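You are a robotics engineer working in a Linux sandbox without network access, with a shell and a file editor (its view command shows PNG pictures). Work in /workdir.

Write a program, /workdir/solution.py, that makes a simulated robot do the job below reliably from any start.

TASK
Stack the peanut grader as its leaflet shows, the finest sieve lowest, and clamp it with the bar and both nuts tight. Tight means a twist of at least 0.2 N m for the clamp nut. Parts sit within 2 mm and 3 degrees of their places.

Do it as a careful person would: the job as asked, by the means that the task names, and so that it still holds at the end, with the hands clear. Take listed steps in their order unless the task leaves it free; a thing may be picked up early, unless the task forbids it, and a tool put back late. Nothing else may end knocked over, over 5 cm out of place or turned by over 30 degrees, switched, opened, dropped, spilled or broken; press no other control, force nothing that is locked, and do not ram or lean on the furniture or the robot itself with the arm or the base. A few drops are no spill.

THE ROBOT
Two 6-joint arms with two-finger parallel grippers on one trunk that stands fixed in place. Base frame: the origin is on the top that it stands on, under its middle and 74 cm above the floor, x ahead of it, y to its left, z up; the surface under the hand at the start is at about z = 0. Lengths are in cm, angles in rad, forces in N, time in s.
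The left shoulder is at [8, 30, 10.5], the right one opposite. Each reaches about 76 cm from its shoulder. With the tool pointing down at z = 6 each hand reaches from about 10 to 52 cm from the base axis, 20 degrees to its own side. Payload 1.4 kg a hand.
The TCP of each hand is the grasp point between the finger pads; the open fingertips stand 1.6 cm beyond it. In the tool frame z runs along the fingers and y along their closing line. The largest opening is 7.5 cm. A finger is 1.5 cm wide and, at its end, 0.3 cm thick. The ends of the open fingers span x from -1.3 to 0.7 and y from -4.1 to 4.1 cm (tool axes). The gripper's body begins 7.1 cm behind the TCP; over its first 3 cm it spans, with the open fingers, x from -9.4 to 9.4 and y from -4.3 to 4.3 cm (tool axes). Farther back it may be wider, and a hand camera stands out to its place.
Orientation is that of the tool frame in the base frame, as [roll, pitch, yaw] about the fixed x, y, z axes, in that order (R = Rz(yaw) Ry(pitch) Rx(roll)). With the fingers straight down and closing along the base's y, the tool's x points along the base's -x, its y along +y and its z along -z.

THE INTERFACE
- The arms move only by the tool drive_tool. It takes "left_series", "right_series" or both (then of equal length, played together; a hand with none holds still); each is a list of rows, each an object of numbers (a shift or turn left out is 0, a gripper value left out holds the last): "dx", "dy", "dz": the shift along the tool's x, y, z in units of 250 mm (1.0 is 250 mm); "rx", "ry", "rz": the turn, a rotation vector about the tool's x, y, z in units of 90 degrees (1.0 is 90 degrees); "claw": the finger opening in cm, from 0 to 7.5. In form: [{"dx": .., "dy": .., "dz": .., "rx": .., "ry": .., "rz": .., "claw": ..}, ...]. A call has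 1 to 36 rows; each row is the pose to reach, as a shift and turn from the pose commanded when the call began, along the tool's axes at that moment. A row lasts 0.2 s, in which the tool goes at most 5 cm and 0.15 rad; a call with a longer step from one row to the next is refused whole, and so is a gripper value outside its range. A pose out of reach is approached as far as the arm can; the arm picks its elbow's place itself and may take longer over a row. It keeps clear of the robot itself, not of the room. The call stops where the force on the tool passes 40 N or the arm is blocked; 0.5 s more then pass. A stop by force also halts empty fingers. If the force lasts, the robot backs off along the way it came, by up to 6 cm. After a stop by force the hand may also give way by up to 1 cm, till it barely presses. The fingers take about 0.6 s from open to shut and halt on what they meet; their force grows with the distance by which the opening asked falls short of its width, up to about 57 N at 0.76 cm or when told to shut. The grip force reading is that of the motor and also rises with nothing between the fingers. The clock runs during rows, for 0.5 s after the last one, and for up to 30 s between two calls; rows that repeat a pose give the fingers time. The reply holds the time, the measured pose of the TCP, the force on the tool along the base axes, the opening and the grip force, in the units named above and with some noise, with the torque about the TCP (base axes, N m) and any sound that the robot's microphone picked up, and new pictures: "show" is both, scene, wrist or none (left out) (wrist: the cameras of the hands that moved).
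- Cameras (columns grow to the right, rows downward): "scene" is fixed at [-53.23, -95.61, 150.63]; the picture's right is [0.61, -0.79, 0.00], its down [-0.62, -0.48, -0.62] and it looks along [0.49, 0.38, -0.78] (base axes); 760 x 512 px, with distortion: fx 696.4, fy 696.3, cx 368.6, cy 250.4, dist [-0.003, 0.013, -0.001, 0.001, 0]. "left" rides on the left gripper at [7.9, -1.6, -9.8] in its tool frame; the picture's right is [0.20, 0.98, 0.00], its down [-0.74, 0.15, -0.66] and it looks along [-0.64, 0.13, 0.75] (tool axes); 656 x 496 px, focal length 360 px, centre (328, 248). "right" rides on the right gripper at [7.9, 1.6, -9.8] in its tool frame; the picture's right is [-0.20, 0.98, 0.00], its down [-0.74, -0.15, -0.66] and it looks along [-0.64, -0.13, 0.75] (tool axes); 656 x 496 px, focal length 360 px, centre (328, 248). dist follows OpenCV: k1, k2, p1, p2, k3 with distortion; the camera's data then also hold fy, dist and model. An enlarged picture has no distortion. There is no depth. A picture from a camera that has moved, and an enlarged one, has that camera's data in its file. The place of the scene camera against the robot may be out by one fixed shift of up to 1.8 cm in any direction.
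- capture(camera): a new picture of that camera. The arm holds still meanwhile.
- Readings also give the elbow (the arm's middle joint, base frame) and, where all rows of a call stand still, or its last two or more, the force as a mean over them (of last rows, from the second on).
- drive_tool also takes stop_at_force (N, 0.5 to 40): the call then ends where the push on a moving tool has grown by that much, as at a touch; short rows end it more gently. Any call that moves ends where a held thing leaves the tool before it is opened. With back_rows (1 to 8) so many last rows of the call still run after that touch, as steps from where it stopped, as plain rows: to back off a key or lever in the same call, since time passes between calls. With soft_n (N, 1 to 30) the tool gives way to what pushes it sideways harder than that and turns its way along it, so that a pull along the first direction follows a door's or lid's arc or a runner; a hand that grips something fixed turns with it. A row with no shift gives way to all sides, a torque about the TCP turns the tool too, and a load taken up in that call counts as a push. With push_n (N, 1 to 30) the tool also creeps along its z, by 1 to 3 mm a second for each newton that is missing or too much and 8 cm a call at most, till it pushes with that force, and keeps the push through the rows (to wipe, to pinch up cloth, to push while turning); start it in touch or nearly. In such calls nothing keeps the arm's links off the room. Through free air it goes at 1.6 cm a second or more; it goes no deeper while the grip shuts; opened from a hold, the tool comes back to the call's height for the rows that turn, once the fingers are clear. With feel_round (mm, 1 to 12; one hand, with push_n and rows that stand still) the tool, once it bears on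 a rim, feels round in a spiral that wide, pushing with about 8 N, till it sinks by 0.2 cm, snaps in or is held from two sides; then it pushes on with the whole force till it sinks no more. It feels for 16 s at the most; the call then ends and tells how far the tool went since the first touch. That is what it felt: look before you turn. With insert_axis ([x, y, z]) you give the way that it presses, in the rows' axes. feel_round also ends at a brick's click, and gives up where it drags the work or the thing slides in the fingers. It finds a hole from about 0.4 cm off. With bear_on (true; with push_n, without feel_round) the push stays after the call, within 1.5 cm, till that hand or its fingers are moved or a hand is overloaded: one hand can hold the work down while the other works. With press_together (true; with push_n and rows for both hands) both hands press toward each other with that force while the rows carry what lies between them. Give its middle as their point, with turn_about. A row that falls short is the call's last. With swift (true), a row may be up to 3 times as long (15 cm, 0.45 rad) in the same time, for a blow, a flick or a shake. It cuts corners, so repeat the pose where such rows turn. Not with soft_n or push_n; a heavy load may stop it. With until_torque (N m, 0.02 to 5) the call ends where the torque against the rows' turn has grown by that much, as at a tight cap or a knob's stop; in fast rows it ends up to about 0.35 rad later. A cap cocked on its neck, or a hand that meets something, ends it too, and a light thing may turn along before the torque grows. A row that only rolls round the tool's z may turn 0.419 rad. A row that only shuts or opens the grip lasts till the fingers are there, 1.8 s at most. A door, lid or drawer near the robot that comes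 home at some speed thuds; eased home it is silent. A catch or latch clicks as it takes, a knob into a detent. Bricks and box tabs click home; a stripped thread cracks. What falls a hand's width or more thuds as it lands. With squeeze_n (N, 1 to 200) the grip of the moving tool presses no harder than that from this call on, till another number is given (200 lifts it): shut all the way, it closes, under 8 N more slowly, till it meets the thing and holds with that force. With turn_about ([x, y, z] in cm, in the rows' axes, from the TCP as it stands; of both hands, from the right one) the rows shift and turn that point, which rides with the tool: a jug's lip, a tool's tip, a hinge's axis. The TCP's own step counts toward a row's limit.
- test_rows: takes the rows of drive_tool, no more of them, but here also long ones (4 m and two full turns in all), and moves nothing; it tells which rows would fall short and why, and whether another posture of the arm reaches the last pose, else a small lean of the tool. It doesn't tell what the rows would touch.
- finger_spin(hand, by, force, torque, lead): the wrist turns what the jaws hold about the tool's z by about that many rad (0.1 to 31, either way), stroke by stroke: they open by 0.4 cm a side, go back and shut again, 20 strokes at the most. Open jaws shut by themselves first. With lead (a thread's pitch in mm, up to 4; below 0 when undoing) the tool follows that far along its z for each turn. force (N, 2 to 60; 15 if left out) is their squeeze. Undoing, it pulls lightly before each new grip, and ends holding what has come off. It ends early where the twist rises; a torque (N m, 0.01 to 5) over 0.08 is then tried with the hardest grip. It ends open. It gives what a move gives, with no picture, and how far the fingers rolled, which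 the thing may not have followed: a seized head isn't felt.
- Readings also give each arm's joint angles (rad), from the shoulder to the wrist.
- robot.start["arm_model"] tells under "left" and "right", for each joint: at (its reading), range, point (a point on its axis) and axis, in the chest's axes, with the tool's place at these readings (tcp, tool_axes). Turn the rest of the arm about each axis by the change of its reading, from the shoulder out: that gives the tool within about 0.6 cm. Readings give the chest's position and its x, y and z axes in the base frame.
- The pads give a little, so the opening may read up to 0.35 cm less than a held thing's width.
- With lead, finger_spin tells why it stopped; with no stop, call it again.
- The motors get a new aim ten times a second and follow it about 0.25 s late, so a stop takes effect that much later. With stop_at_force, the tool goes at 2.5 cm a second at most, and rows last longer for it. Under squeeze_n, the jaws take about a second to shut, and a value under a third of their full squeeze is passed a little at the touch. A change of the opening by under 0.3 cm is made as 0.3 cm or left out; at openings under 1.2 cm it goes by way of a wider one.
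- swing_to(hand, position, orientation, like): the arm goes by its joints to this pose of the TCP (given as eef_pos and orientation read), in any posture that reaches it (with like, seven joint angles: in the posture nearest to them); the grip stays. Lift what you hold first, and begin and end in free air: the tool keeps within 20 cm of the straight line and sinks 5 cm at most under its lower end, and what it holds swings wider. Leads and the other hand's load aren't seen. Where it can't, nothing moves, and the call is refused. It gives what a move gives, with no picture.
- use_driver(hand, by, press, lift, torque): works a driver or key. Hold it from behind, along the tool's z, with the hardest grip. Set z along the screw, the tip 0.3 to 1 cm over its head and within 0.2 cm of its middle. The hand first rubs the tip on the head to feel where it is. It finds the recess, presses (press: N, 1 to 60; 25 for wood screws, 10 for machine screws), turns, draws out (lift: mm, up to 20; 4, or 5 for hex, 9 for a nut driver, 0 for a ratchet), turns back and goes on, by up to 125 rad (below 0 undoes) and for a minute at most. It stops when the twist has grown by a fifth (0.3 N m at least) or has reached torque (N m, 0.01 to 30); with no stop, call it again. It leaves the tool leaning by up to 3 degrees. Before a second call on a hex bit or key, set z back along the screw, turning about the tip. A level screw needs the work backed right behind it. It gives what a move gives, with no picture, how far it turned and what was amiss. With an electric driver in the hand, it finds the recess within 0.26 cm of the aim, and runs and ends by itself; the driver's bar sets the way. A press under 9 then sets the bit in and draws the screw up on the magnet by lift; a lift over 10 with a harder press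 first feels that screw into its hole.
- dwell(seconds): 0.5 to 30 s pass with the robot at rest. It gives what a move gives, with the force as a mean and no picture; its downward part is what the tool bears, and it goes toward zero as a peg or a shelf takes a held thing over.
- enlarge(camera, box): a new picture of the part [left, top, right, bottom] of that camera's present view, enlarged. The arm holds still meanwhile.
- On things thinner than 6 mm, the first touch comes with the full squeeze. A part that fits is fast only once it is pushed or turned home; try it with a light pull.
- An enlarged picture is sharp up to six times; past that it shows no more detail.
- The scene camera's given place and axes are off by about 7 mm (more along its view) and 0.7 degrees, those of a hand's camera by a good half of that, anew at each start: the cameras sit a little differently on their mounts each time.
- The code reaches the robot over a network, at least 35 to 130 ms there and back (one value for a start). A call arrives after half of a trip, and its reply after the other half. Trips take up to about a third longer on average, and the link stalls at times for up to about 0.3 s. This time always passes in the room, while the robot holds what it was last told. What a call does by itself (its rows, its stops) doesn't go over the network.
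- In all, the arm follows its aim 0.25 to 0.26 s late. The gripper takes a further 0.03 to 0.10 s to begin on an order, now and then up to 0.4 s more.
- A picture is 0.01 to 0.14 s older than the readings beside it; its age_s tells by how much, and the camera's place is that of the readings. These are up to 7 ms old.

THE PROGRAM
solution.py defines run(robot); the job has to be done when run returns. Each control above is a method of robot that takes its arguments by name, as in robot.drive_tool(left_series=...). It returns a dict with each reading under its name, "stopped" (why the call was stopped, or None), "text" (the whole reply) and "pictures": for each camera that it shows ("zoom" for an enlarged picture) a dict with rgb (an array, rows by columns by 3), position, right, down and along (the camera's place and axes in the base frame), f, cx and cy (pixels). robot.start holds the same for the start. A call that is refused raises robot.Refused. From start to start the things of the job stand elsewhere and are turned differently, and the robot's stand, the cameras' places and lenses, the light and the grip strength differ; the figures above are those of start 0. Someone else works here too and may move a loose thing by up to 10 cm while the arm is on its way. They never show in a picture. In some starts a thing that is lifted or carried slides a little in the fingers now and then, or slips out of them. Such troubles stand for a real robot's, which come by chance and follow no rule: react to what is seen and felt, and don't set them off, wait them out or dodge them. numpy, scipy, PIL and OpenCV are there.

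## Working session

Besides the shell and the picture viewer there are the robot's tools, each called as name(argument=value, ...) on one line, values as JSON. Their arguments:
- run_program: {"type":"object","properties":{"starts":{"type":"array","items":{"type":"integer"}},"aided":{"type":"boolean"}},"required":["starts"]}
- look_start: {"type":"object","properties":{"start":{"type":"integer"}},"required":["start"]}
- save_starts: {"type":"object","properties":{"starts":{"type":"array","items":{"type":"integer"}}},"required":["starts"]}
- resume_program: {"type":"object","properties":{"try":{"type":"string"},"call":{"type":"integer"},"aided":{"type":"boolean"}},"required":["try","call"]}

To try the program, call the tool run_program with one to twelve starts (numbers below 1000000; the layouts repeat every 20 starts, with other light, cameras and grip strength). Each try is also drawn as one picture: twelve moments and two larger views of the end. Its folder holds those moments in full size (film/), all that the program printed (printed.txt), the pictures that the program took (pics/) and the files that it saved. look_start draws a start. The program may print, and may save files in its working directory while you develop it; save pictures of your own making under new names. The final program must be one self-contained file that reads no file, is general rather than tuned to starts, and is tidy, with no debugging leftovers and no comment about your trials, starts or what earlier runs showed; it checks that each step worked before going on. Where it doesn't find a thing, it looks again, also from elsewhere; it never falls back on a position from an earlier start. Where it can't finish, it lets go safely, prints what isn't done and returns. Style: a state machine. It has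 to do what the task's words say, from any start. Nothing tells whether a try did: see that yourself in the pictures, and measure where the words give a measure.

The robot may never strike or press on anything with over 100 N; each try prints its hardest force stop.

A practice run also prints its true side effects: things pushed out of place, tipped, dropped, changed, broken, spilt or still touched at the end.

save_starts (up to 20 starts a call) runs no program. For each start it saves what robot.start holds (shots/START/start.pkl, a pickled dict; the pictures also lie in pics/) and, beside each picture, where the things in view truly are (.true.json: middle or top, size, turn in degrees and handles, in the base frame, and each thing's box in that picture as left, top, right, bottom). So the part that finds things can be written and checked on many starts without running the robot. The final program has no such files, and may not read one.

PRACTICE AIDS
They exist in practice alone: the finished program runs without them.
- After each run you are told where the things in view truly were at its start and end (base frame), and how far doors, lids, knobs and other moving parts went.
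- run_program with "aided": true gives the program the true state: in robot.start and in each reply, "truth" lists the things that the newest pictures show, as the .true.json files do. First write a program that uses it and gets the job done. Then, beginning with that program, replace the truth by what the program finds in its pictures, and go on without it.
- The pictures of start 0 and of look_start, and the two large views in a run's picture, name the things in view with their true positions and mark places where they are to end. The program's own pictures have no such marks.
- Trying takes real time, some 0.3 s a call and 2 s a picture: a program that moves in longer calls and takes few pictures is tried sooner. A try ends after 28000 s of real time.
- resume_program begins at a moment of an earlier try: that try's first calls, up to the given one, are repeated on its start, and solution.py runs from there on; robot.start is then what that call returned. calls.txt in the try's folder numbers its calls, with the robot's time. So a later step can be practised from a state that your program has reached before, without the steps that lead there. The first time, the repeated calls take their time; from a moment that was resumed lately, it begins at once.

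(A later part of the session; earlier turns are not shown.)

```bash
cd /workdir; cat src/00_head.py src/10_geometry.py src/20_shapes.py src/30_world.py
```

```text
"""Stack the peanut grader and clamp it with its bar and two nuts.

The hand cameras calibrate the arms against the stand. Each part is then found, gripped, measured in
the hand, set down under visual control and checked. Lengths are in cm and angles in rad.
"""
from dataclasses import dataclass, replace

import cv2
import numpy as np
from scipy.spatial.transform import Rotation

RANDOM = np.random.default_rng(1)
DEG = np.pi / 180


class Trouble(Exception):
    """A step did not work out; the state machine decides what to do about it."""
# ---------------------------------------------------------------------------------------------------
# Geometry. All functions take single poses or stacks of them.

DOWN = np.diag([-1.0, 1.0, -1.0])
UP = np.array([0.0, 0.0, 1.0])


def turn(axis, angle):
    """The rotation about the x, y or z axis (0, 1, 2)."""
    i, j = (axis + 1) % 3, (axis + 2) % 3
    rot = np.zeros(np.shape(angle) + (3, 3))
    rot[..., axis, axis] = 1
    rot[..., i, i] = rot[..., j, j] = np.cos(angle)
    rot[..., j, i], rot[..., i, j] = np.sin(angle), -np.sin(angle)
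    return rot


def pose(rot, place):
    out = np.zeros(np.broadcast_shapes(np.shape(rot)[:-2], np.shape(place)[:-1]) + (4, 4))
    out[..., :3, :3], out[..., :3, 3], out[..., 3, 3] = rot, place, 1
    return out


def vector(*parts):
    return np.stack(np.broadcast_arrays(*parts), -1).astype(float)


def flat(x, y, z, yaw=0.0):
    return pose(turn(2, yaw), vector(x, y, z))


def inverse(frame):
    return np.linalg.inv(frame)


def apply(frame, points):
    """Points given in a frame, in the axes that the frame itself is given in."""
    moved = np.atleast_2d(points) @ np.swapaxes(frame[..., :3, :3], -1, -2) + frame[..., None, :3, 3]
    return moved[..., 0, :] if np.ndim(points) == 1 else moved


def shifted(frame, by):
    return pose(frame[..., :3, :3], frame[..., :3, 3] + by)


def nudged(frame, step):
    """The frame shifted by step[:3] and turned about its origin by step[3:], in base axes."""
    rot = Rotation.from_rotvec(np.array(step[..., 3:])).as_matrix()
    return pose(rot @ frame[..., :3, :3], frame[..., :3, 3] + step[..., :3])


def offset(start, end):
    """The step that nudges start onto end."""
    rot = end[..., :3, :3] @ np.swapaxes(start[..., :3, :3], -1, -2)
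    return np.concatenate([end[..., :3, 3] - start[..., :3, 3], Rotation.from_matrix(rot).as_rotvec()], -1)


def straight(start, end, shift=2.5, twist=0.09):
    """Poses along the straight way to end, no more than shift and twist apart."""
    step = offset(start, end)
    count = int(np.ceil(max(1, norm(step[:3]) / shift, norm(step[3:]) / twist)))
    return nudged(start, np.arange(1, count + 1)[:, None] / count * step)


def through(start, corners, shift, twist=0.09):
    """Poses along straight ways from corner to corner."""
    return np.concatenate([straight(first, second, shift, twist) for first, second in zip([start, *corners], corners)])


def norm(vectors):
    return np.linalg.norm(vectors, axis=-1)


def wrap(angle, period=2 * np.pi):
    return (angle + period / 2) % period - period / 2


def bearing(vectors):
    return np.arctan2(vectors[..., 1], vectors[..., 0])


def slant(frame):
    """The angle between a frame's z axis and the vertical."""
    return np.arccos(np.clip(frame[..., 2, 2], -1, 1))


def upright(axis):
    """The least rotation that takes the vertical onto the axis."""
    about = np.cross(UP, axis) + [1e-9, 0, 0]
    angle = np.arctan2(norm(about), axis[..., 2])
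    return Rotation.from_rotvec(about * (angle / norm(about))[..., None]).as_matrix()


def leaning(heading, lean, roll=0.0):
    """The tool's orientation with the fingers leaning from straight down toward a heading."""
    return turn(2, heading) @ turn(0, roll) @ turn(1, -np.asarray(lean)) @ DOWN


def from_params(params):
    """The tool pose for x, y, z, heading, lean and roll."""
    return pose(leaning(params[..., 3], params[..., 4], params[..., 5]), params[..., :3])


def to_params(tool):
    heading, roll, pitch = Rotation.from_matrix(tool[:3, :3] @ DOWN).as_euler("ZXY")
    return np.r_[tool[:3, 3], heading, -pitch, roll]


def grid(*axes):
    """Every combination of the axes' values, as one flat array for each axis."""
    return [values.ravel() for values in np.meshgrid(*axes, indexing="ij")]


# ---------------------------------------------------------------------------------------------------
# The arm and its gripper

SIDE = {"left": 1.0, "right": -1.0}
UPPER_ARM, FOREARM, FOREARM_BEND, WRIST, HAND, HAND_OFFSET = 26.4, 25.224, 0.2402, 7.4, 16.62, 4.41
JOINT_LOW = np.array([-2.583, -1.536, 0.45, -1.536, 0.035, -2.059])
JOINT_HIGH = np.array([3.019, 2.059, 3.054, 1.536, 3.107, 2.059])
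FULL_OPENING = 7.5


def arm_base(hand):
    return np.array([6.0, 30 * SIDE[hand], 10.5])


def skeleton(hand, joints):
    """The tool's pose, and the places of shoulder, elbow and the two wrist joints."""
    q1, q2, q3, q4, q5, q6 = np.moveaxis(joints, -1, 0)
    side = SIDE[hand]
    swing = turn(2, -side * q1)
    shoulder = arm_base(hand) + 2 * swing[..., 0]
    elbow = shoulder + UPPER_ARM * (swing @ turn(1, q2))[..., 2]
    pitch = elbow + FOREARM * (swing @ turn(1, q2 + q3 - FOREARM_BEND))[..., 2]
    rot = swing @ turn(1, q2 + q3 + q4 - np.pi)
    wrist = pitch - WRIST * rot[..., 2]
    rot = rot @ turn(0, side * (q5 - np.pi / 2)) @ turn(2, side * q6) @ DOWN
    tool = pose(rot, wrist + HAND * rot[..., 2] + HAND_OFFSET * rot[..., 0])
    return tool, np.stack([shoulder, elbow, pitch, wrist], -2)


def forward(hand, joints):
    return skeleton(hand, joints)[0]


def joints_for(hand, tool):
    """The joint angles for a tool pose; beyond reach, the elbow's angle lies outside its range."""
    rot, side = tool[..., :3, :3], SIDE[hand]
    wrist = tool[..., :3, 3] - HAND * rot[..., 2] - HAND_OFFSET * rot[..., 0] - arm_base(hand)
    swing = bearing(wrist)
    rest = turn(2, -swing) @ rot @ DOWN
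    yaw = np.arcsin(np.clip(-rest[..., 1, 2], -1, 1))
    pitch = np.arctan2(rest[..., 0, 2], rest[..., 2, 2])
    roll = np.arctan2(rest[..., 1, 0], rest[..., 1, 1])
    out, up = norm(wrist[..., :2]) - 2 + WRIST * np.sin(pitch), wrist[..., 2] + WRIST * np.cos(pitch)
    cosine = (out ** 2 + up ** 2 - UPPER_ARM ** 2 - FOREARM ** 2) / (2 * UPPER_ARM * FOREARM)
    bend = np.arccos(np.clip(cosine, -1, 1))
    q2 = np.arctan2(out, up) - np.arctan2(FOREARM * np.sin(bend), UPPER_ARM + FOREARM * np.cos(bend))
    q3 = bend + FOREARM_BEND - np.maximum(cosine - 1, 0)
    return vector(-side * swing, q2, q3, pitch + np.pi - q2 - q3, np.pi / 2 + side * yaw, side * roll)


def joint_margin(joints):
    return np.minimum(joints - JOINT_LOW, JOINT_HIGH - joints).min(-1)


def chain(start, end, count, radius):
    """Balls (x, y, z, radius) along a line."""
    return np.column_stack([np.linspace(start, end, count), np.full(count, radius)])


def finger_balls(opening):
    levels = ((1.45, -0.3, 0.15, 2), (0.75, -1.0, 0.27, 3), (0.0, -1.7, 0.38, 3), (-1.0, -2.6, 0.56, 4),
              (-2.0, -3.5, 0.75, 4), (-3.5, -5.2, 1.3, 4))
    return np.vstack([chain([0.6 - r, side * (opening / 2 + r), z], [far, side * (opening / 2 + r), z], count, r)
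                      for side in (1, -1) for z, far, r, count in levels])


def body_balls(hand, opening):
    half = max(4.3, opening / 2 + 2.7) - 0.7
    balls = [chain([-0.1, y, z], [-8.7, y, z], 7, 0.8) for y in (half, -half) for z in (-5.2, -6.9)]
    balls += [chain([x, -half / 2, -5.5], [x, half / 2, -5.5], 3, 1.1) for x in (-0.4, -3.1, -5.8, -8.4)]
    camera = [9.2, -1.6 * SIDE[hand], -10.8]
    return np.vstack(balls + [chain([-4.4, 0, -9], [-4.4, 0, -15], 4, 3.1), chain([-4.4, 0, -17], [-4.4, 0, -20], 2, 3.8),
                              chain([-1.5, 0, -11.3], camera, 9, 0.9), chain(camera, camera, 1, 1.8)])


def link_balls(places):
    """Balls round the arm's links, for places as skeleton gives them."""
    shares = np.array([[1, 0, 0, 0], [0.8, 0.2, 0, 0], [0.6, 0.4, 0, 0], [0.4, 0.6, 0, 0], [0.2, 0.8, 0, 0],
                       [0, 1, 0, 0], [0, 0.8, 0.2, 0], [0, 0.6, 0.4, 0], [0, 0.4, 0.6, 0], [0, 0.2, 0.8, 0],
                       [0, 0, 1, 0], [0, 0, 0.5, 0.5]])
    return shares @ places, np.array([6, 4.5, 4.2, 4.2, 5, 6, 6.5, 6.5, 6, 5.5, 5, 4.5])


def arm_balls(hand, joints, opening):
    """Balls that cover a whole arm, in the base frame."""
    tool, places = skeleton(hand, joints)
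    links, sizes = link_balls(places)
    gripper = np.vstack([finger_balls(opening), body_balls(hand, opening)])
    return np.vstack([np.column_stack([links, 0.8 * sizes]), chain(arm_base(hand) * [1, 1, 0.3], arm_base(hand), 3, 4.5),
                      np.column_stack([apply(tool, gripper[:, :3]), gripper[:, 3] + 0.8])])
# ---------------------------------------------------------------------------------------------------
# The things. Each has its origin in the middle of its underside; stand and bar lie along their x.

BOARD_TOP = 1.2
POST_X, POST_TOP, SHOULDER, PLATE_TOP = 7.0, 20.3, 18.0, 1.4
RING_HEIGHT, SKIRT, WALL_MIDDLE = 3.4, 0.65, 4.85
LID_HEIGHT, BAR_HEIGHT, NUT_HEIGHT, NUT_RADIUS = 2.8, 1.2, 1.4, 1.4
STACK = ("pan", "blue", "green", "yellow", "red", "lid")
SIEVES = STACK[1:-1]
NUTS = ("first nut", "second nut")
PARTS = STACK + ("bar",) + NUTS


@dataclass
class Box:
    half_x: float
    half_y: float
    low: float
    high: float

    def distance(self, x, y, z):
        return outside(np.abs(x) - self.half_x, np.abs(y) - self.half_y, np.maximum(self.low - z, z - self.high))

    def blocks(self, points, rays, near, far):
        for axis, half in enumerate((self.half_x, self.half_y)):
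            near, far = clip_rays(points[:, axis], rays[:, axis], -half, half, near, far)
        return near < far


@dataclass
class Tube:
    inner: float
    outer: float
    low: float
    high: float
    x: float = 0.0

    def distance(self, x, y, z):
        radius = np.hypot(x - self.x, y)
        across = np.maximum(radius - self.outer, self.inner - radius) if self.inner else radius - self.outer
        return outside(across, np.maximum(self.low - z, z - self.high))

    def blocks(self, points, rays, near, far):
        start = points[:, :2] - [self.x, 0]
        a, b, c = (rays[:, :2] ** 2).sum(1), (start * rays[:, :2]).sum(1), (start ** 2).sum(1)
        root = np.sqrt(np.maximum(b * b - a * (c - (self.outer - GRAZE) ** 2), 0))
        near, far = np.maximum(near, (-b - root) / a), np.minimum(far, (-b + root) / a)
        widest = np.maximum(near * (a * near + 2 * b), far * (a * far + 2 * b)) + c
        return (near < far) & (widest > (self.inner + GRAZE) ** 2 * (self.inner > 0))


GRAZE = 0.04


def outside(*gaps):
    """The signed distance from a solid, given the gaps to it along its axes."""
    return np.sqrt(sum(np.maximum(gap, 0) ** 2 for gap in gaps)) + np.minimum(np.max(gaps, axis=0), 0)


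def clip_rays(start, rate, low, high, near, far):
    first, last = (low + GRAZE - start) / rate, (high - GRAZE - start) / rate
    return np.maximum(near, np.minimum(first, last)), np.minimum(far, np.maximum(first, last))


def circle(radius, z, count, x=0.0):
    """Edge points as rows of place and direction."""
    angle = (np.arange(count) + 0.5) * 2 * np.pi / count
    return vector(x + radius * np.cos(angle), radius * np.sin(angle), z, -np.sin(angle), np.cos(angle), 0)


def segment(start, end, count):
    start, way = np.array(start, float), np.subtract(end, start)
    places = start + (np.arange(count)[:, None] + 0.5) / count * way
    return np.hstack([places, np.tile(way / norm(way), (count, 1))])


def rectangle(half_x, half_y, z, count_x, count_y):
    return np.vstack([segment([-half_x, s * half_y, z], [half_x, s * half_y, z], count_x) for s in (1, -1)]
                     + [segment([s * half_x, -half_y, z], [s * half_x, half_y, z], count_y) for s in (1, -1)])


def flanks(tube, eye, count):
    """The two lines that bound a tube as the eye sees it."""
    toward = eye[:2] - [tube.x, 0]
    angles = bearing(toward) + np.array([1, -1]) * np.arccos(min(1, tube.outer / (norm(toward) + 1e-9)))
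    return np.vstack([segment([x, y, tube.low], [x, y, tube.high], count)
                      for x, y in zip(tube.x + tube.outer * np.cos(angles), tube.outer * np.sin(angles))])


@dataclass
class Shape:
    """Solids for collisions and occlusion, edges and coloured spots for vision, balls for carrying."""
    solids: list
    edges: list
    outlines: list
    spots: dict
    balls: np.ndarray = None
    height: float = 0.0
    radius: float = 0.0
    round: bool = True


def rim_balls(z, size):
    return np.column_stack([circle(5 - size, z, 28)[:, :3], np.full(28, size)])


def ring_shape(colour):
    wall = Tube(4.71, 5.0, SKIRT, RING_HEIGHT)
    faces = [circle(radius, z, 16) for radius in (4.69, 5.0) for z in (1.3, 2.7)]
    return Shape([wall, Tube(0, 4.6, 0, SKIRT)],
                 [circle(4.98, 3.38, 56), circle(4.72, 3.31, 56), circle(5.0, 0.68, 32), circle(4.6, 0.1, 48), circle(4.7, 1.0, 32)],
                 [(wall, 10)],
                 {colour: np.vstack(faces), "not " + colour: circle(5.9, 0, 20)},
                 np.vstack([rim_balls(z, 0.6) for z in (0.6, 2.8)]), RING_HEIGHT, 5.0)


def lid_shape():
    knob = Tube(0, 1.35, 1.0, LID_HEIGHT)
    return Shape([Tube(0, 5.0, SKIRT, 1.0), Tube(0, 4.6, 0, SKIRT), knob],
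                 [circle(5.0, 1.0, 64), circle(1.35, LID_HEIGHT, 24), circle(1.35, 1.0, 24)], [(knob, 6)],
                 {"steel": np.vstack([circle(2.8, 1.0, 12), circle(4.2, 1.0, 16)]), "not steel": circle(5.9, 0, 20),
                  "black": np.vstack([circle(0.7, LID_HEIGHT, 8), circle(1.35, 1.9, 12)])},
                 rim_balls(0.5, 0.5), LID_HEIGHT, 5.0)


def bar_shape():
    holes = [circle(0.5, BAR_HEIGHT, 12, x) for x in (POST_X, -POST_X)]
    return Shape([Box(8.6, 1.2, 0, BAR_HEIGHT)],
                 [rectangle(8.6, 1.2, BAR_HEIGHT, 24, 5), rectangle(8.6, 1.2, 0, 24, 5)] + holes, [],
                 {"steel": rectangle(5.5, 0.6, BAR_HEIGHT, 10, 1), "not steel": rectangle(9.6, 2.2, 0, 10, 2)},
                 np.vstack([chain([-8, y, 0.6], [8, y, 0.6], 17, 0.6) for y in (0.6, -0.6)]), BAR_HEIGHT, 8.7, False)


def nut_shape():
    head = Tube(0.43, NUT_RADIUS, 0.4, NUT_HEIGHT)
    return Shape([head, Tube(0.43, 0.85, 0, 0.4)],
                 [circle(1.38, NUT_HEIGHT, 28), circle(1.38, 0.4, 28), circle(0.85, 0, 16), circle(0.42, NUT_HEIGHT - 0.03, 10)],
                 [(head, 4)],
                 {"black": np.vstack([circle(0.9, NUT_HEIGHT, 10), circle(NUT_RADIUS, 0.9, 12), circle(1.1, 0.4, 10)]),
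                  "not black": np.vstack([circle(2.2, 0, 12), circle(2.2, NUT_HEIGHT, 12)])},
                 np.column_stack([circle(0.7, 0.7, 6)[:, :3], np.full(6, 0.7)]), NUT_HEIGHT, NUT_RADIUS)


def stand_shape():
    posts = [Tube(0, 0.69, PLATE_TOP, SHOULDER, x) for x in (POST_X, -POST_X)]
    studs = [Tube(0, 0.39, SHOULDER, POST_TOP - 0.3, x) for x in (POST_X, -POST_X)]
    edges = [rectangle(9.46, 6.21, PLATE_TOP - GRAZE, 30, 20), rectangle(9.46, 6.21, 0, 15, 10)]
    edges += [circle(radius, z, 32) for radius in (4.74, 5.24) for z in (PLATE_TOP, PLATE_TOP + 0.5)]
    edges += [circle(radius, z, 10, x) for x in (POST_X, -POST_X)
              for radius, z in ((0.69, SHOULDER), (0.69, PLATE_TOP), (0.3, POST_TOP))]
    slate = [rectangle(8.6, 5.5, PLATE_TOP, 8, 5), circle(3.0, PLATE_TOP, 10)]
    return Shape([Box(9.46, 6.21, 0, PLATE_TOP - GRAZE), Tube(4.74, 5.24, 1.0, PLATE_TOP + 0.5)] + posts + studs,
                 edges, [(post, 24) for post in posts] + [(stud, 4) for stud in studs],
                 {"slate": np.vstack(slate), "not slate": rectangle(10.6, 7.3, 0, 9, 6)},
                 None, POST_TOP, 11.4, False)


def posts_shape():
    """The stand without its plate, for pictures that show only its upper part."""
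    stand = stand_shape()
    edges = [circle(radius, z, 16, x) for x in (POST_X, -POST_X) for radius, z in ((0.69, SHOULDER), (0.3, POST_TOP))]
    return replace(stand, edges=edges, outlines=[(tube, count + 6) for tube, count in stand.outlines], spots={})


def board_shape():
    return Shape([Box(38, 17, 0, BOARD_TOP)], [rectangle(38, 17, BOARD_TOP, 70, 32), rectangle(38, 17, 0, 35, 16)], [],
                 {"wood": rectangle(36.5, 15.5, BOARD_TOP, 30, 14), "not wood": rectangle(39.5, 18.5, 0, 30, 14)},
                 None, BOARD_TOP, 41.7, False)


SHAPES = {"board": board_shape(), "stand": stand_shape(), "posts": posts_shape(), "pan": ring_shape("steel"),
          "lid": lid_shape(), "bar": bar_shape(),
          **{name: ring_shape(name) for name in SIEVES}, **{name: nut_shape() for name in NUTS}}


def distance(solids, frame, points):
    x, y, z = np.moveaxis((points - frame[:3, 3]) @ frame[:3, :3], -1, 0)
    return np.min([solid.distance(x, y, z) for solid in solids], axis=0)


def hidden(solids, frame, points, eye):
    """Which points the solids hide from the eye."""
    back = inverse(frame)
    points = apply(back, points)
    rays = apply(back, eye) - points
    rays[np.abs(rays) < 1e-9] = 1e-9
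    out = np.zeros(len(points), bool)
    for solid in solids:
        out |= solid.blocks(points, rays, *clip_rays(points[:, 2], rays[:, 2], solid.low, solid.high, 0, 1))
    return out
# ---------------------------------------------------------------------------------------------------
# What stands where, and how the hands get about in it

ROOMY = 4.0
CLUTTER = BOARD_TOP + RING_HEIGHT
CEILING = 58.0
MAST = [Tube(0, 6.0, 0, 9), Tube(0, 4.0, 0, 80)]
ARM_FOOT = [Box(4.5, 10.0, 0, 1.2)]
ARM_COLUMN = [Tube(0, 6.8, 0, 16)]
LEAFLET = [Box(23.0, 1.0, 0, 33.0)]
LEAFLET_SLOPE = 33 * DEG


@dataclass
class Load:
    """A thing in the hand, with its pose in the tool's frame."""
    name: str
    frame: np.ndarray
    measured: bool = False


class World:
    def __init__(self):
        self.things = {}
        self.built = []
        self.arms = {}

    def bearers(self, frame):
        """The stand and what is stacked on it, if the pose lies on them."""
        stand = self.things["stand"]
        if frame[2, 3] < stand[2, 3] + 1 or norm(frame[:2, 3] - stand[:2, 3]) > 10:
            return set()
        return {name for name, at in self.things.items()
                if name != "board" and at[2, 3] < frame[2, 3] and norm(at[:2, 3] - stand[:2, 3]) < 2}

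    def obstacles(self, arm):
        """Name, solids, frame, radius and height of all that this arm must keep off."""
        for name, frame in self.things.items():
            shape = SHAPES[name]
            yield name, shape.solids, frame, shape.radius, shape.height + shape.radius * slant(frame)
        yield "mast", MAST, np.eye(4), 6, 80
        for other in self.arms.values():
            base = arm_base(other.hand) * [1, 1, 0]
            yield "foot", ARM_FOOT, flat(*base), 11, 1.2
            way = (other.tool[:3, 3] - base) * [1, 1, 0]
            if other is arm:
                yield "column", ARM_COLUMN, flat(*base), 7, 16
            else:
                half = norm(way) / 2 + 8
                yield "arm", [Box(half, 7.0, 0, 55)], flat(*(base + way / 2), bearing(way)), half + 4, 55
        if "board" in self.things:
            board = self.things["board"]
            across = wrap(bearing(board[:3, 0]) + np.pi / 2, np.pi)
            edge = flat(*board[:2, 3], 0, across - np.pi / 2) @ pose(turn(0, -LEAFLET_SLOPE), [0, 18.0, 0])
            yield "leaflet", LEAFLET, edge, 32, 30

    def clearance(self, arm, tools, opening, load=None, touch=None, floor=0.0):
        """How far the arm and its load stay from everything and from its joints' limits, up to ROOMY.

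        With touch (the things that the fingers are meant to meet), the fingers may also come near the table.
        """
        tools = np.asarray(tools)
        joints = joints_for(arm.hand, tools.reshape(-1, 4, 4))
        result = np.minimum(ROOMY, 40 * (joint_margin(joints - arm.offsets) - 0.05))
        live = np.flatnonzero(result > -8)
        fingers, body = finger_balls(opening), body_balls(arm.hand, opening)
        balls = [fingers, body]
        if load is not None:
            carried = SHAPES[load.name].balls
            balls.append(np.column_stack([apply(load.frame, carried[:, :3]), carried[:, 3]]))
        balls = np.vstack(balls)
        links, link_sizes = link_balls(skeleton(arm.hand, joints[live])[1])
        points = np.concatenate([apply(tools.reshape(-1, 4, 4)[live], balls[:, :3]), links], 1)
        sizes = np.r_[balls[:, 3], link_sizes]
        is_finger, is_link = np.arange(len(sizes)) < len(fingers), np.arange(len(sizes)) >= len(balls)
        to_floor = np.where(is_finger & (touch is not None), 8.0, 1.0)
        x, y, bottom = points[..., 0], points[..., 1], points[..., 2] - sizes
        middle = self.things["board"][1, 3] if "board" in self.things else 0.0
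        walls = np.min([max(middle + 60, 42) - y, y - min(middle - 70, -42), CEILING - points[..., 2]], axis=0)
        gaps = np.minimum((bottom - floor * ~is_link) * to_floor, walls - sizes)
        for name, solids, frame, radius, height in self.obstacles(arm):
            if load is not None and name == load.name:
                continue
            reach = radius + ROOMY + sizes
            if name in ("column", "foot"):
                reach[is_link] = 0
            elif touch is not None and name in touch:
                reach[is_finger] = 0
            near = np.nonzero((bottom < frame[2, 3] + height + ROOMY) & (np.abs(x - frame[0, 3]) < reach)
                              & (np.abs(y - frame[1, 3]) < reach))
            gap = distance(solids, frame, points[near]) - sizes[near[1]]
            gaps[near] = np.minimum(gaps[near], gap * to_floor[near[1]] if name == "board" else gap)
        camera = points[:, len(fingers) + len(body) - 1, None]
        own = (norm(camera - links[:, :8]) - link_sizes[:8]).min(1, initial=99) - 2.5
        result[live] = np.minimum(result[live], np.minimum(gaps.min(1), own))
        return result.reshape(tools.shape[:-2])

    def route(self, arm, goal, want):
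        """A way for the tool to the goal, short and, with a load, low, with the room wanted or as near to it as can be."""
        ends = np.array([to_params(arm.tool), to_params(goal)])
        scale = np.array([1, 1, 1, 13, 15, 15])

        def trace(vias, count):
            corners = np.concatenate([np.tile(ends[0], (len(vias), 1, 1)), vias, np.tile(ends[1], (len(vias), 1, 1))], 1)
            marks = np.cumsum(np.pad(norm(np.diff(corners, axis=1) * scale) + 1e-6, ((0, 0), (1, 0))), 1)
            along = marks[:, -1:] * np.linspace(0, 1, count + 1)
            shares = np.clip((along[..., None] - marks[:, None, :-1]) / np.diff(marks)[:, None], 0, 1)
            return ends[0] + shares @ np.diff(corners, axis=1), along

        def judge(vias, count, want):
            params, along = trace(vias, count)
            room = self.clearance(arm, from_params(params), arm.opening, arm.load, floor=CLUTTER + 0.8 - want)
            need = np.minimum(want, np.minimum(room[:, :1] + 0.3 * along, room[:, -1:] + 0.3 * (along[:, -1:] - along)))
            lack = np.maximum(need - room, 0)
            cost = along[:, -1] * (1 + 30 * (lack ** 2).mean(1)) + 30 * lack.max(1)
            return cost + (0 if arm.load is None else 2 * params[..., 2].mean(1)), lack.max(1), along[:, -1]

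        thirds = ends[0] + np.array([[1 / 3], [2 / 3]]) * (ends[1] - ends[0])
        back = np.array([np.r_[-tool[:3, 2], 0, 0, 0] for tool in (arm.tool, goal)])
        vias = np.array([thirds] + [ends + [0, 0, rise, 0, 0.02 * rise, 0] for rise in (3, 6, 10, 15)]
                        + [ends + 3 * back, ends + 8 * back])
        jitter = np.array([6, 6, 5, 0.3, 0.15, 0.03])
        length = norm((ends[1] - ends[0]) * scale)
        for attempt in range(30):
            count, wanted = int(length / 2.5) + 8, max(1.1, want - 0.12 * max(0, attempt - 3))
            cost, _, lengths = judge(vias, count, wanted)
            order = np.argsort(cost)[:10]
            best, length = vias[order[:1]], lengths[order[0]]
            if attempt not in (1, 2) and judge(best, 3 * count, wanted)[1][0] < 0.25 + 0.015 * attempt:
                return from_params(trace(best, int(length / 2.2) + 1)[0][0, 1:])
            noise = RANDOM.normal(size=(130, 2, 6)) * jitter * RANDOM.choice([0.25, 0.6, 1.3, 2.2], (130, 1, 1))
            vias = np.concatenate([vias[order], vias[RANDOM.choice(order, 130)] + noise])
        raise Trouble(f"the {arm.hand} hand finds no free way")
```

```bash
cd /workdir; cat src/50_vision.py
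```

```text
# ---------------------------------------------------------------------------------------------------
# Vision: shapes are laid over pictures, scored by their edges and colours, and fitted

DIRECTIONS = 8
COLOURS = ("red", "yellow", "green", "blue", "slate", "steel", "black", "wood")


def ramp(value, zero, one):
    return np.clip((value - zero) / (one - zero), 0, 1)


def white_balance(rgb):
    """Gains that make the pale parts of a picture grey."""
    pixels = rgb.reshape(-1, 3).astype(np.float32) + 1
    pale = pixels[(pixels.min(1) > 0.76 * pixels.max(1)) & (pixels.max(1) > 90) & (pixels.max(1) < 250)]
    if len(pale) < 2000:
        return np.ones(3, np.float32)
    return np.median(pale.mean(1, keepdims=True) / pale, axis=0)


def colour_maps(rgb):
    """How well each pixel matches each of COLOURS, from 0 to 1."""
    hue, saturation, value = cv2.split(cv2.cvtColor(cv2.GaussianBlur(rgb.astype(np.float32) / 255, (0, 0), 1.0),
                                                    cv2.COLOR_RGB2HSV))

    def near(middle, width):
        return ramp(np.abs(wrap(hue - middle, 360)), width + 8, width)

    lit = ramp(value, 0.06, 0.12)
    yellow = near(50, 11) * ramp(saturation + 0.02 * (hue - 42), 0.72, 0.86) * lit
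    surround = cv2.resize(cv2.blur(cv2.dilate(value[::4, ::4], np.ones((15, 15))), (9, 9)), value.shape[::-1])
    dark = ramp(value / np.maximum(surround, 0.35), 0.42, 0.28)
    return [near(0, 11) * ramp(saturation, 0.45, 0.6) * lit, yellow,
            near(112, 32) * ramp(saturation, 0.33, 0.47) * lit, near(222, 18) * ramp(saturation, 0.25, 0.55) * lit,
            near(205, 40) * ramp(saturation, 0.03, 0.12) * ramp(saturation, 0.62, 0.5) * ramp(value, 0.8, 0.65) * lit,
            ramp(saturation, 0.36, 0.22) * (1 - dark), dark * ramp(saturation * value, 0.14, 0.07),
            near(35, 12) * ramp(saturation, 0.22, 0.34) * (1 - yellow) * lit]


def camera_pose(picture):
    left, _, right = np.linalg.svd(np.column_stack([picture["right"], picture["down"], picture["along"]]))
    return pose(left @ right, picture["position"])


class Shot:
    """A picture with its camera's pose; parts that the robot covers can be blanked."""

    def __init__(self, picture, camera, gains):
        self.rgb, self.focal, self.camera, self.gains = picture["rgb"], picture["f"], camera, gains
        self.centre = np.array([picture["cx"], picture["cy"]]) - 0.5
        smooth = cv2.GaussianBlur(np.log(self.rgb.astype(np.float32) + 20), (0, 0), 0.9)
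        self.gradient = [cv2.Scharr(smooth, -1, dx, 1 - dx) / 32 for dx in (1, 0)]
        self.free = np.pad(np.ones(np.subtract(self.rgb.shape[:2], 6), np.uint8), 3)
        self.pyramid = []

    def pixels(self, points):
        local = apply(inverse(self.camera), points)
        return self.centre + self.focal * local[..., :2] / np.maximum(local[..., 2:], 0.5)

    def depth(self, points):
        return (points - self.camera[:3, 3]) @ self.camera[:3, 2]

    def shows(self, points):
        column, row = np.clip(np.round(self.pixels(points)), 0, np.subtract(self.free.shape[::-1], 1)).astype(int).T
        return (self.free[row, column] > 0) & (self.depth(points) > 2)

    def blank_hull(self, points, border):
        hull = cv2.convexHull(self.pixels(points).astype(np.int32))
        cv2.fillConvexPoly(self.free, hull, 0)
        cv2.polylines(self.free, [hull], True, 0, 2 * border)

    def blank_balls(self, balls):
        for ball, pixel, depth in zip(balls, self.pixels(balls[:, :3]), self.depth(balls[:, :3])):
            if depth > 2 * ball[3]:
                cv2.circle(self.free, pixel.astype(int).tolist(), int(self.focal * ball[3] / depth), 0, -1)

    def maps(self, level):
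        """Evidence for each edge direction and colour, at the picture's size halved level times."""
        if not self.pyramid:
            edges = [edge_strength(*self.gradient, np.cos(angle), np.sin(angle))[0]
                     for angle in np.arange(DIRECTIONS) * np.pi / DIRECTIONS]
            edges = [(edge / (edge + 0.04) * self.free).astype(np.float32) for edge in edges]
            colours, free = colour_maps(self.rgb * self.gains), self.free.astype(np.float32)
            for _ in range(6):
                edges = [cv2.dilate(edge, np.ones((3, 3))) for edge in edges]
                soft = np.array([cv2.GaussianBlur(edge, (0, 0), 1.0) for edge in edges])
                layers = np.concatenate([soft - 0.5 * soft.mean(0) - 0.15, np.array(colours) - 0.5]) * free
                self.pyramid.append(np.pad((100 * layers).astype(np.int8), ((0, 0), (1, 1), (1, 1))))
                edges = [edge[::2, ::2] for edge in edges]
                colours, free = [cv2.pyrDown(colour.astype(np.float32)) for colour in colours], cv2.pyrDown(free)
        return self.pyramid[min(level, 5)], 2 ** min(level, 5)

    def nearest_edges(self, pixels, normals, reach):
        """For each pixel, how far along its normal an edge lies, and how clear that edge is."""
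        shifts = np.arange(-reach - 1, reach + 1.01, 0.5)
        where = (pixels[:, None] + normals[:, None] * shifts[:, None]).astype(np.float32)
        gradient = [cv2.remap(part, where, None, cv2.INTER_LINEAR) for part in self.gradient]
        strength, across = edge_strength(*gradient, normals[:, None, :1], normals[:, None, 1:])
        peaks = np.zeros_like(strength)
        peaks[:, 2:-2] = strength[:, 2:-2] * (across[:, 2:-2] >= across[:, 3:-1]) * (across[:, 2:-2] > across[:, 1:-3])
        clear = peaks / (peaks + 0.03) * (peaks > 0.008)
        rows, best = np.arange(len(pixels)), np.maximum((clear * np.exp(-(shifts / reach) ** 2)).argmax(1), 2)
        before, peak, after = (across[rows, best + step] for step in (-2, 0, 2))
        fine = np.clip(0.5 * (after - before) / np.maximum(2 * peak - before - after, 1e-6), -0.5, 0.5)
        return shifts[best] + fine, clear[rows, best]


def edge_strength(dx, dy, cos, sin):
    across, along = (np.sqrt(np.einsum("...i,...i", part, part)) for part in (dx * cos + dy * sin, dx * sin - dy * cos))
    return np.maximum(across - 1.3 * along, 0), across


class Overlay:
    """What a shot would show of some things in a scene, moved as one about a pivot."""

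    def __init__(self, shot, scene, names, pivot, shapes=SHAPES):
        self.shot, self.pivot = shot, pose(np.eye(3), pivot)
        eye = shot.camera[:3, 3]
        rows, layers, weights = [], [], []
        for name in names:
            shape, frame = shapes[name], scene[name]
            lines = shape.edges + [flanks(tube, apply(inverse(frame), eye), count) for tube, count in shape.outlines]
            for label, part in [(None, np.vstack(lines))] + list(shape.spots.items()):
                rows.append(np.hstack([apply(frame, part[:, :3]), part[:, 3:] @ frame[:3, :3].T]))
                layer = -1 if label is None else DIRECTIONS + COLOURS.index(label.split()[-1])
                weight = 2.5 if label is None else -0.5 if label.startswith("not") else 1.0
                layers.append(np.full(len(part), layer))
                weights.append(np.full(len(part), weight))
        rows, layers, weights = np.vstack(rows), np.concatenate(layers), np.concatenate(weights)
        own = np.ones(len(rows), bool)
        for name in names:
            own &= ~hidden(shapes[name].solids, scene[name], rows[:, :3], eye)
        for layer, weight in set(zip(layers, weights)):
            group = (layers == layer) & (weights == weight)
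            weights[group] /= max(1, (group & own).sum())
        self.edge_count = (own & (layers < 0)).sum()
        for name in set(scene) - set(names) - {"board"}:
            own &= ~hidden(shapes[name].solids, scene[name], rows[:, :3], eye)
        own &= shot.depth(rows[:, :3]) > 2
        self.points, self.tangents = rows[own, :3] - pivot, rows[own, 3:]
        self.layers, self.weights = layers[own], weights[own]
        self.is_edge = self.layers < 0
        normals = self.project(np.zeros(6))[2]
        self.layers[self.is_edge] = np.round(bearing(normals) * DIRECTIONS / np.pi) % DIRECTIONS

    def project(self, step):
        """The edge points' places, pixels and normals, and how their pixels move along these with the step."""
        frame, shot = nudged(self.pivot, step), self.shot
        points = apply(frame, self.points[self.is_edge])
        pixels = shot.pixels(points)
        normals = (shot.pixels(points + 0.01 * self.tangents[self.is_edge] @ frame[:3, :3].T) - pixels)[:, ::-1] * [1, -1]
        normals /= norm(normals)[:, None] + 1e-12
        rates = np.column_stack([normals * shot.focal, -((pixels - shot.centre) * normals).sum(1)])
        rates = rates @ shot.camera[:3, :3].T / np.maximum(shot.depth(points), 2)[:, None]
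        return points, pixels, normals, np.hstack([rates, np.cross(points - frame[:3, 3], rates)])

    def evidence(self, steps, tolerance):
        """How much the picture speaks for each of the steps, allowing for so many pixels."""
        maps, scale = self.shot.maps(int(max(0, round(np.log2(tolerance / 2)))))
        lens = np.column_stack([np.eye(3)[:, :2] * self.shot.focal / scale, [*(self.shot.centre / scale + 1.5), 1]])
        matrices = (lens @ (inverse(self.shot.camera) @ nudged(self.pivot, steps))[:, :3]).astype(np.float32)
        homogeneous = np.vstack([self.points.T, np.ones(len(self.points))]).astype(np.float32)
        u, v, w = (matrices[:, row] @ homogeneous for row in range(3))
        w = np.maximum(w, 0.5)
        _, height, width = maps.shape
        cells = np.clip(v / w, 0, height - 1).astype(np.int32) * width + np.clip(u / w, 0, width - 1).astype(np.int32)
        return maps.ravel()[cells + (self.layers * height * width).astype(np.int32)] @ (self.weights / 100).astype(np.float32)

    def polish(self, step, prior, reaches=(4, 3, 2, 2)):
        """Fit the edges from a nearby step; prior is the inverse covariance of steps about zero."""
        information, matched = prior, np.zeros(0)
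        for reach in reaches:
            points, pixels, normals, rates = self.project(step)
            shown = self.shot.shows(points)
            if shown.sum() < 8:
                return Fit(step, np.linalg.inv(prior), -1.0, 0.0, 0.0)
            noise = np.hypot(0.6, 0.025 * self.shot.focal / self.shot.depth(points[shown]))
            gaps, clear = self.shot.nearest_edges(pixels[shown], normals[shown], max(reach, round(np.median(noise))))
            rates, change = rates[shown], np.zeros(6)
            for _ in range(3):
                misfit = (gaps - rates @ change) / noise
                weights = clear / noise ** 2 / (1 + (2 * misfit / reach) ** 2) * min(1, 40 / len(gaps))
                information = prior + rates.T @ (rates * weights[:, None])
                change = np.linalg.solve(information, rates.T @ (weights * gaps) - prior @ step)
            step = offset(self.pivot, nudged(nudged(self.pivot, step), change))
            matched = np.minimum(1, 2 * clear) * (np.abs(misfit) < 1.5)
        seen = len(matched) / self.edge_count
        return Fit(step, np.linalg.inv(information), self.evidence(step[None], 2 * np.median(noise))[0], matched.mean(), seen)


@dataclass
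class Fit:
    """A step of a shape, its covariance, the evidence for it, and the shares of edges matched and in view."""
    step: np.ndarray
    covariance: np.ndarray
    evidence: float
    matched: float
    seen: float
    frame: np.ndarray = None

    @property
    def merit(self):
        return self.evidence + 1.5 * self.matched * self.seen


def spread(shift, lift, tilt, yaw):
    return np.diag(np.square([shift, shift, lift, tilt * DEG, tilt * DEG, yaw * DEG]))


def locate(shot, scene, names, covariance, frame=None, shapes=SHAPES):
    """Find things near their places in the scene; covariance is that of the frame that they move with."""
    frame = scene[names[0]] if frame is None else frame
    overlay = Overlay(shot, scene, names, frame[:3, 3], shapes)
    prior = np.linalg.inv(covariance)
    points, _, _, rates = overlay.project(np.zeros(6))
    inside = norm(shot.pixels(points) - shot.centre) < 1.3 * norm(shot.centre)
    if inside.sum() < 8:
        return Fit(np.zeros(6), covariance, -1.0, 0.0, 0.0, frame)
    metric = rates[inside].T @ rates[inside] / inside.sum()
    tolerance = 2.0
    while np.linalg.det(np.eye(6) + covariance @ metric / tolerance ** 2) > 60 ** 2:
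        tolerance *= 2
    steps = 1.2 * RANDOM.normal(size=(2500, 6)) @ np.linalg.cholesky(covariance).T
    while tolerance >= 2:
        jitter = np.linalg.cholesky(np.linalg.inv(2 * prior + 2 * metric / tolerance ** 2)).T
        for scale in (1.0, 0.6):
            scores = overlay.evidence(steps, tolerance) - 0.004 * ((steps @ prior) * steps).sum(1)
            best = steps[np.argsort(-scores)[:60 if tolerance > 2 else 20]]
            steps = np.vstack([best, best[RANDOM.integers(len(best), size=700)] + scale * RANDOM.normal(size=(700, 6)) @ jitter])
        tolerance /= 2
    fit = max((overlay.polish(step, prior) for step in best[::4]),
              key=lambda each: each.merit - 0.004 * each.step @ prior @ each.step)
    found = nudged(frame, fit.step)
    moved = scene | {name: found @ inverse(frame) @ scene[name] for name in names}
    last = Overlay(shot, moved, names, found[:3, 3], shapes)
    last.points = apply(pose(frame[:3, :3] @ found[:3, :3].T, np.zeros(3)), last.points)
    last.tangents, last.pivot = last.tangents @ found[:3, :3] @ frame[:3, :3].T, overlay.pivot
    fit = last.polish(fit.step, prior, (3, 2, 2))
    fit.frame = nudged(frame, fit.step)
    return fit


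def attitudes(name, tumbled=False):
    """The orientations in which to look for a thing: upright, or also leaning, on its side and upside down."""
    if name == "board":
        return turn(2, np.arange(80, 101, 2.5) * DEG)
    if not SHAPES[name].round:
        yaws, rolls = grid(np.arange(-90, 90, 7.5) * DEG, [0, np.pi / 2] if tumbled else [0])
        return turn(2, yaws) @ turn(0, rolls)
    rings = ((0, 1), (18, 6), (45, 8), (90, 12), (160, 6), (180, 1)) if tumbled else ((0, 1),)
    return np.concatenate([turn(2, np.arange(count) * 2 * np.pi / count) @ turn(1, tilt * DEG) for tilt, count in rings])


def centre_of(name, frame):
    return apply(frame, SHAPES[name].height / 2 * UP)


def scan(shot, scene, name, middle, half, z, count=4, tumbled=False):
    """The likeliest poses of a thing that lies at height z within a rectangle, best first."""
    shape = SHAPES[name]
    pace = min(1.0, 0.3 * shape.radius) * (2 if name == "board" else 1)
    cell = 14.0
    across = np.arange(pace / 2 - cell / 2, cell / 2, pace)
    steps = np.zeros((len(across) ** 2, 6))
    steps[:, :2] = np.column_stack(grid(across, across))
    hits = []
    counts = np.ceil(2 * np.asarray(half) / cell)
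    for x, y in zip(*grid(*(centre + cell * (np.arange(n) - (n - 1) / 2) for centre, n in zip(middle, counts)))):
        place = np.array([x, y, z])
        rays = shot.camera[:3, 3] - place - steps[:, :3]
        usable = (rays[:, 2] > 0.36 * norm(rays)) | (name == "stand")
        for other, at in scene.items():
            if other in PARTS and other != name and SHAPES[other].round and shape.round and at[2, 3] < 3 and not tumbled:
                usable &= norm(place[:2] + steps[:, :2] - at[:2, 3]) > 0.6 * (SHAPES[other].radius + shape.radius)
        if name != "board" and not (shot.shows(place + steps[:, :3]) & usable).any():
            continue
        tolerance = max(2.0, 0.8 * pace * shot.focal / max(shot.depth(place), 12))
        for rot in attitudes(name, tumbled):
            sag = (shape.radius if shape.round else 0) * norm(rot[:2, 2]) + shape.height * max(0, -rot[2, 2])
            frame = pose(rot, place + sag * UP)
            scores = np.where(usable, Overlay(shot, {name: frame}, [name], place).evidence(steps, tolerance), -9)
            hits += [(scores[index], shifted(frame, steps[index, :3])) for index in np.argsort(-scores)[:3] if scores[index] > -9]
    poses = []
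    for _, frame in sorted(hits, key=lambda hit: -hit[0])[:300]:
        if len(poses) < count and all(norm(offset(frame, kept) * [1, 1, 0, 7, 7, 7]) > 2.5 for kept in poses):
            poses.append(frame)
    return poses


def finger_shape(opening):
    """The outline of the two fingers, in the tool's frame."""
    corners = np.array([[0.68, -0.04, 1.31], [-0.58, -0.03, 1.22], [-4.66, 0.2, -3.31], [0.71, 0.26, 1.5],
                        [0.73, 0.76, -1.3], [0.69, 2.39, -5.11], [0.73, 0.34, -5.51]]) + [0, opening / 2, 0]
    lines = ((0, 1, 5), (1, 2, 20), (3, 4, 16), (4, 5, 20), (0, 6, 10))
    return Shape([], [segment(corners[a] * [1, side, 1], corners[b] * [1, side, 1], count)
                      for side in (1, -1) for a, b, count in lines], [], {})


def gripper_hulls(opening):
    """Convex pieces that cover the gripper as its own camera sees it, in the tool's frame."""
    levels = ((1.6, -0.6, 0.3), (-1.3, -2.9, 0.78), (-5.4, -6.5, 2.65), (-6.5, -7.5, 2.75))
    hulls = [[(x, side * (opening / 2 + y), z) for z, far, thick in pair for x in (0.73, far) for y in (0, thick)]
             for side in (1, -1) for pair in zip(levels, levels[1:])]
    half = max(4.3, opening / 2 + 2.7)
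    return [np.array(hull) for hull in hulls + [list(zip(*grid([0.75, -9.4], [-half, half], [-5.6, -7.5])))]]
```

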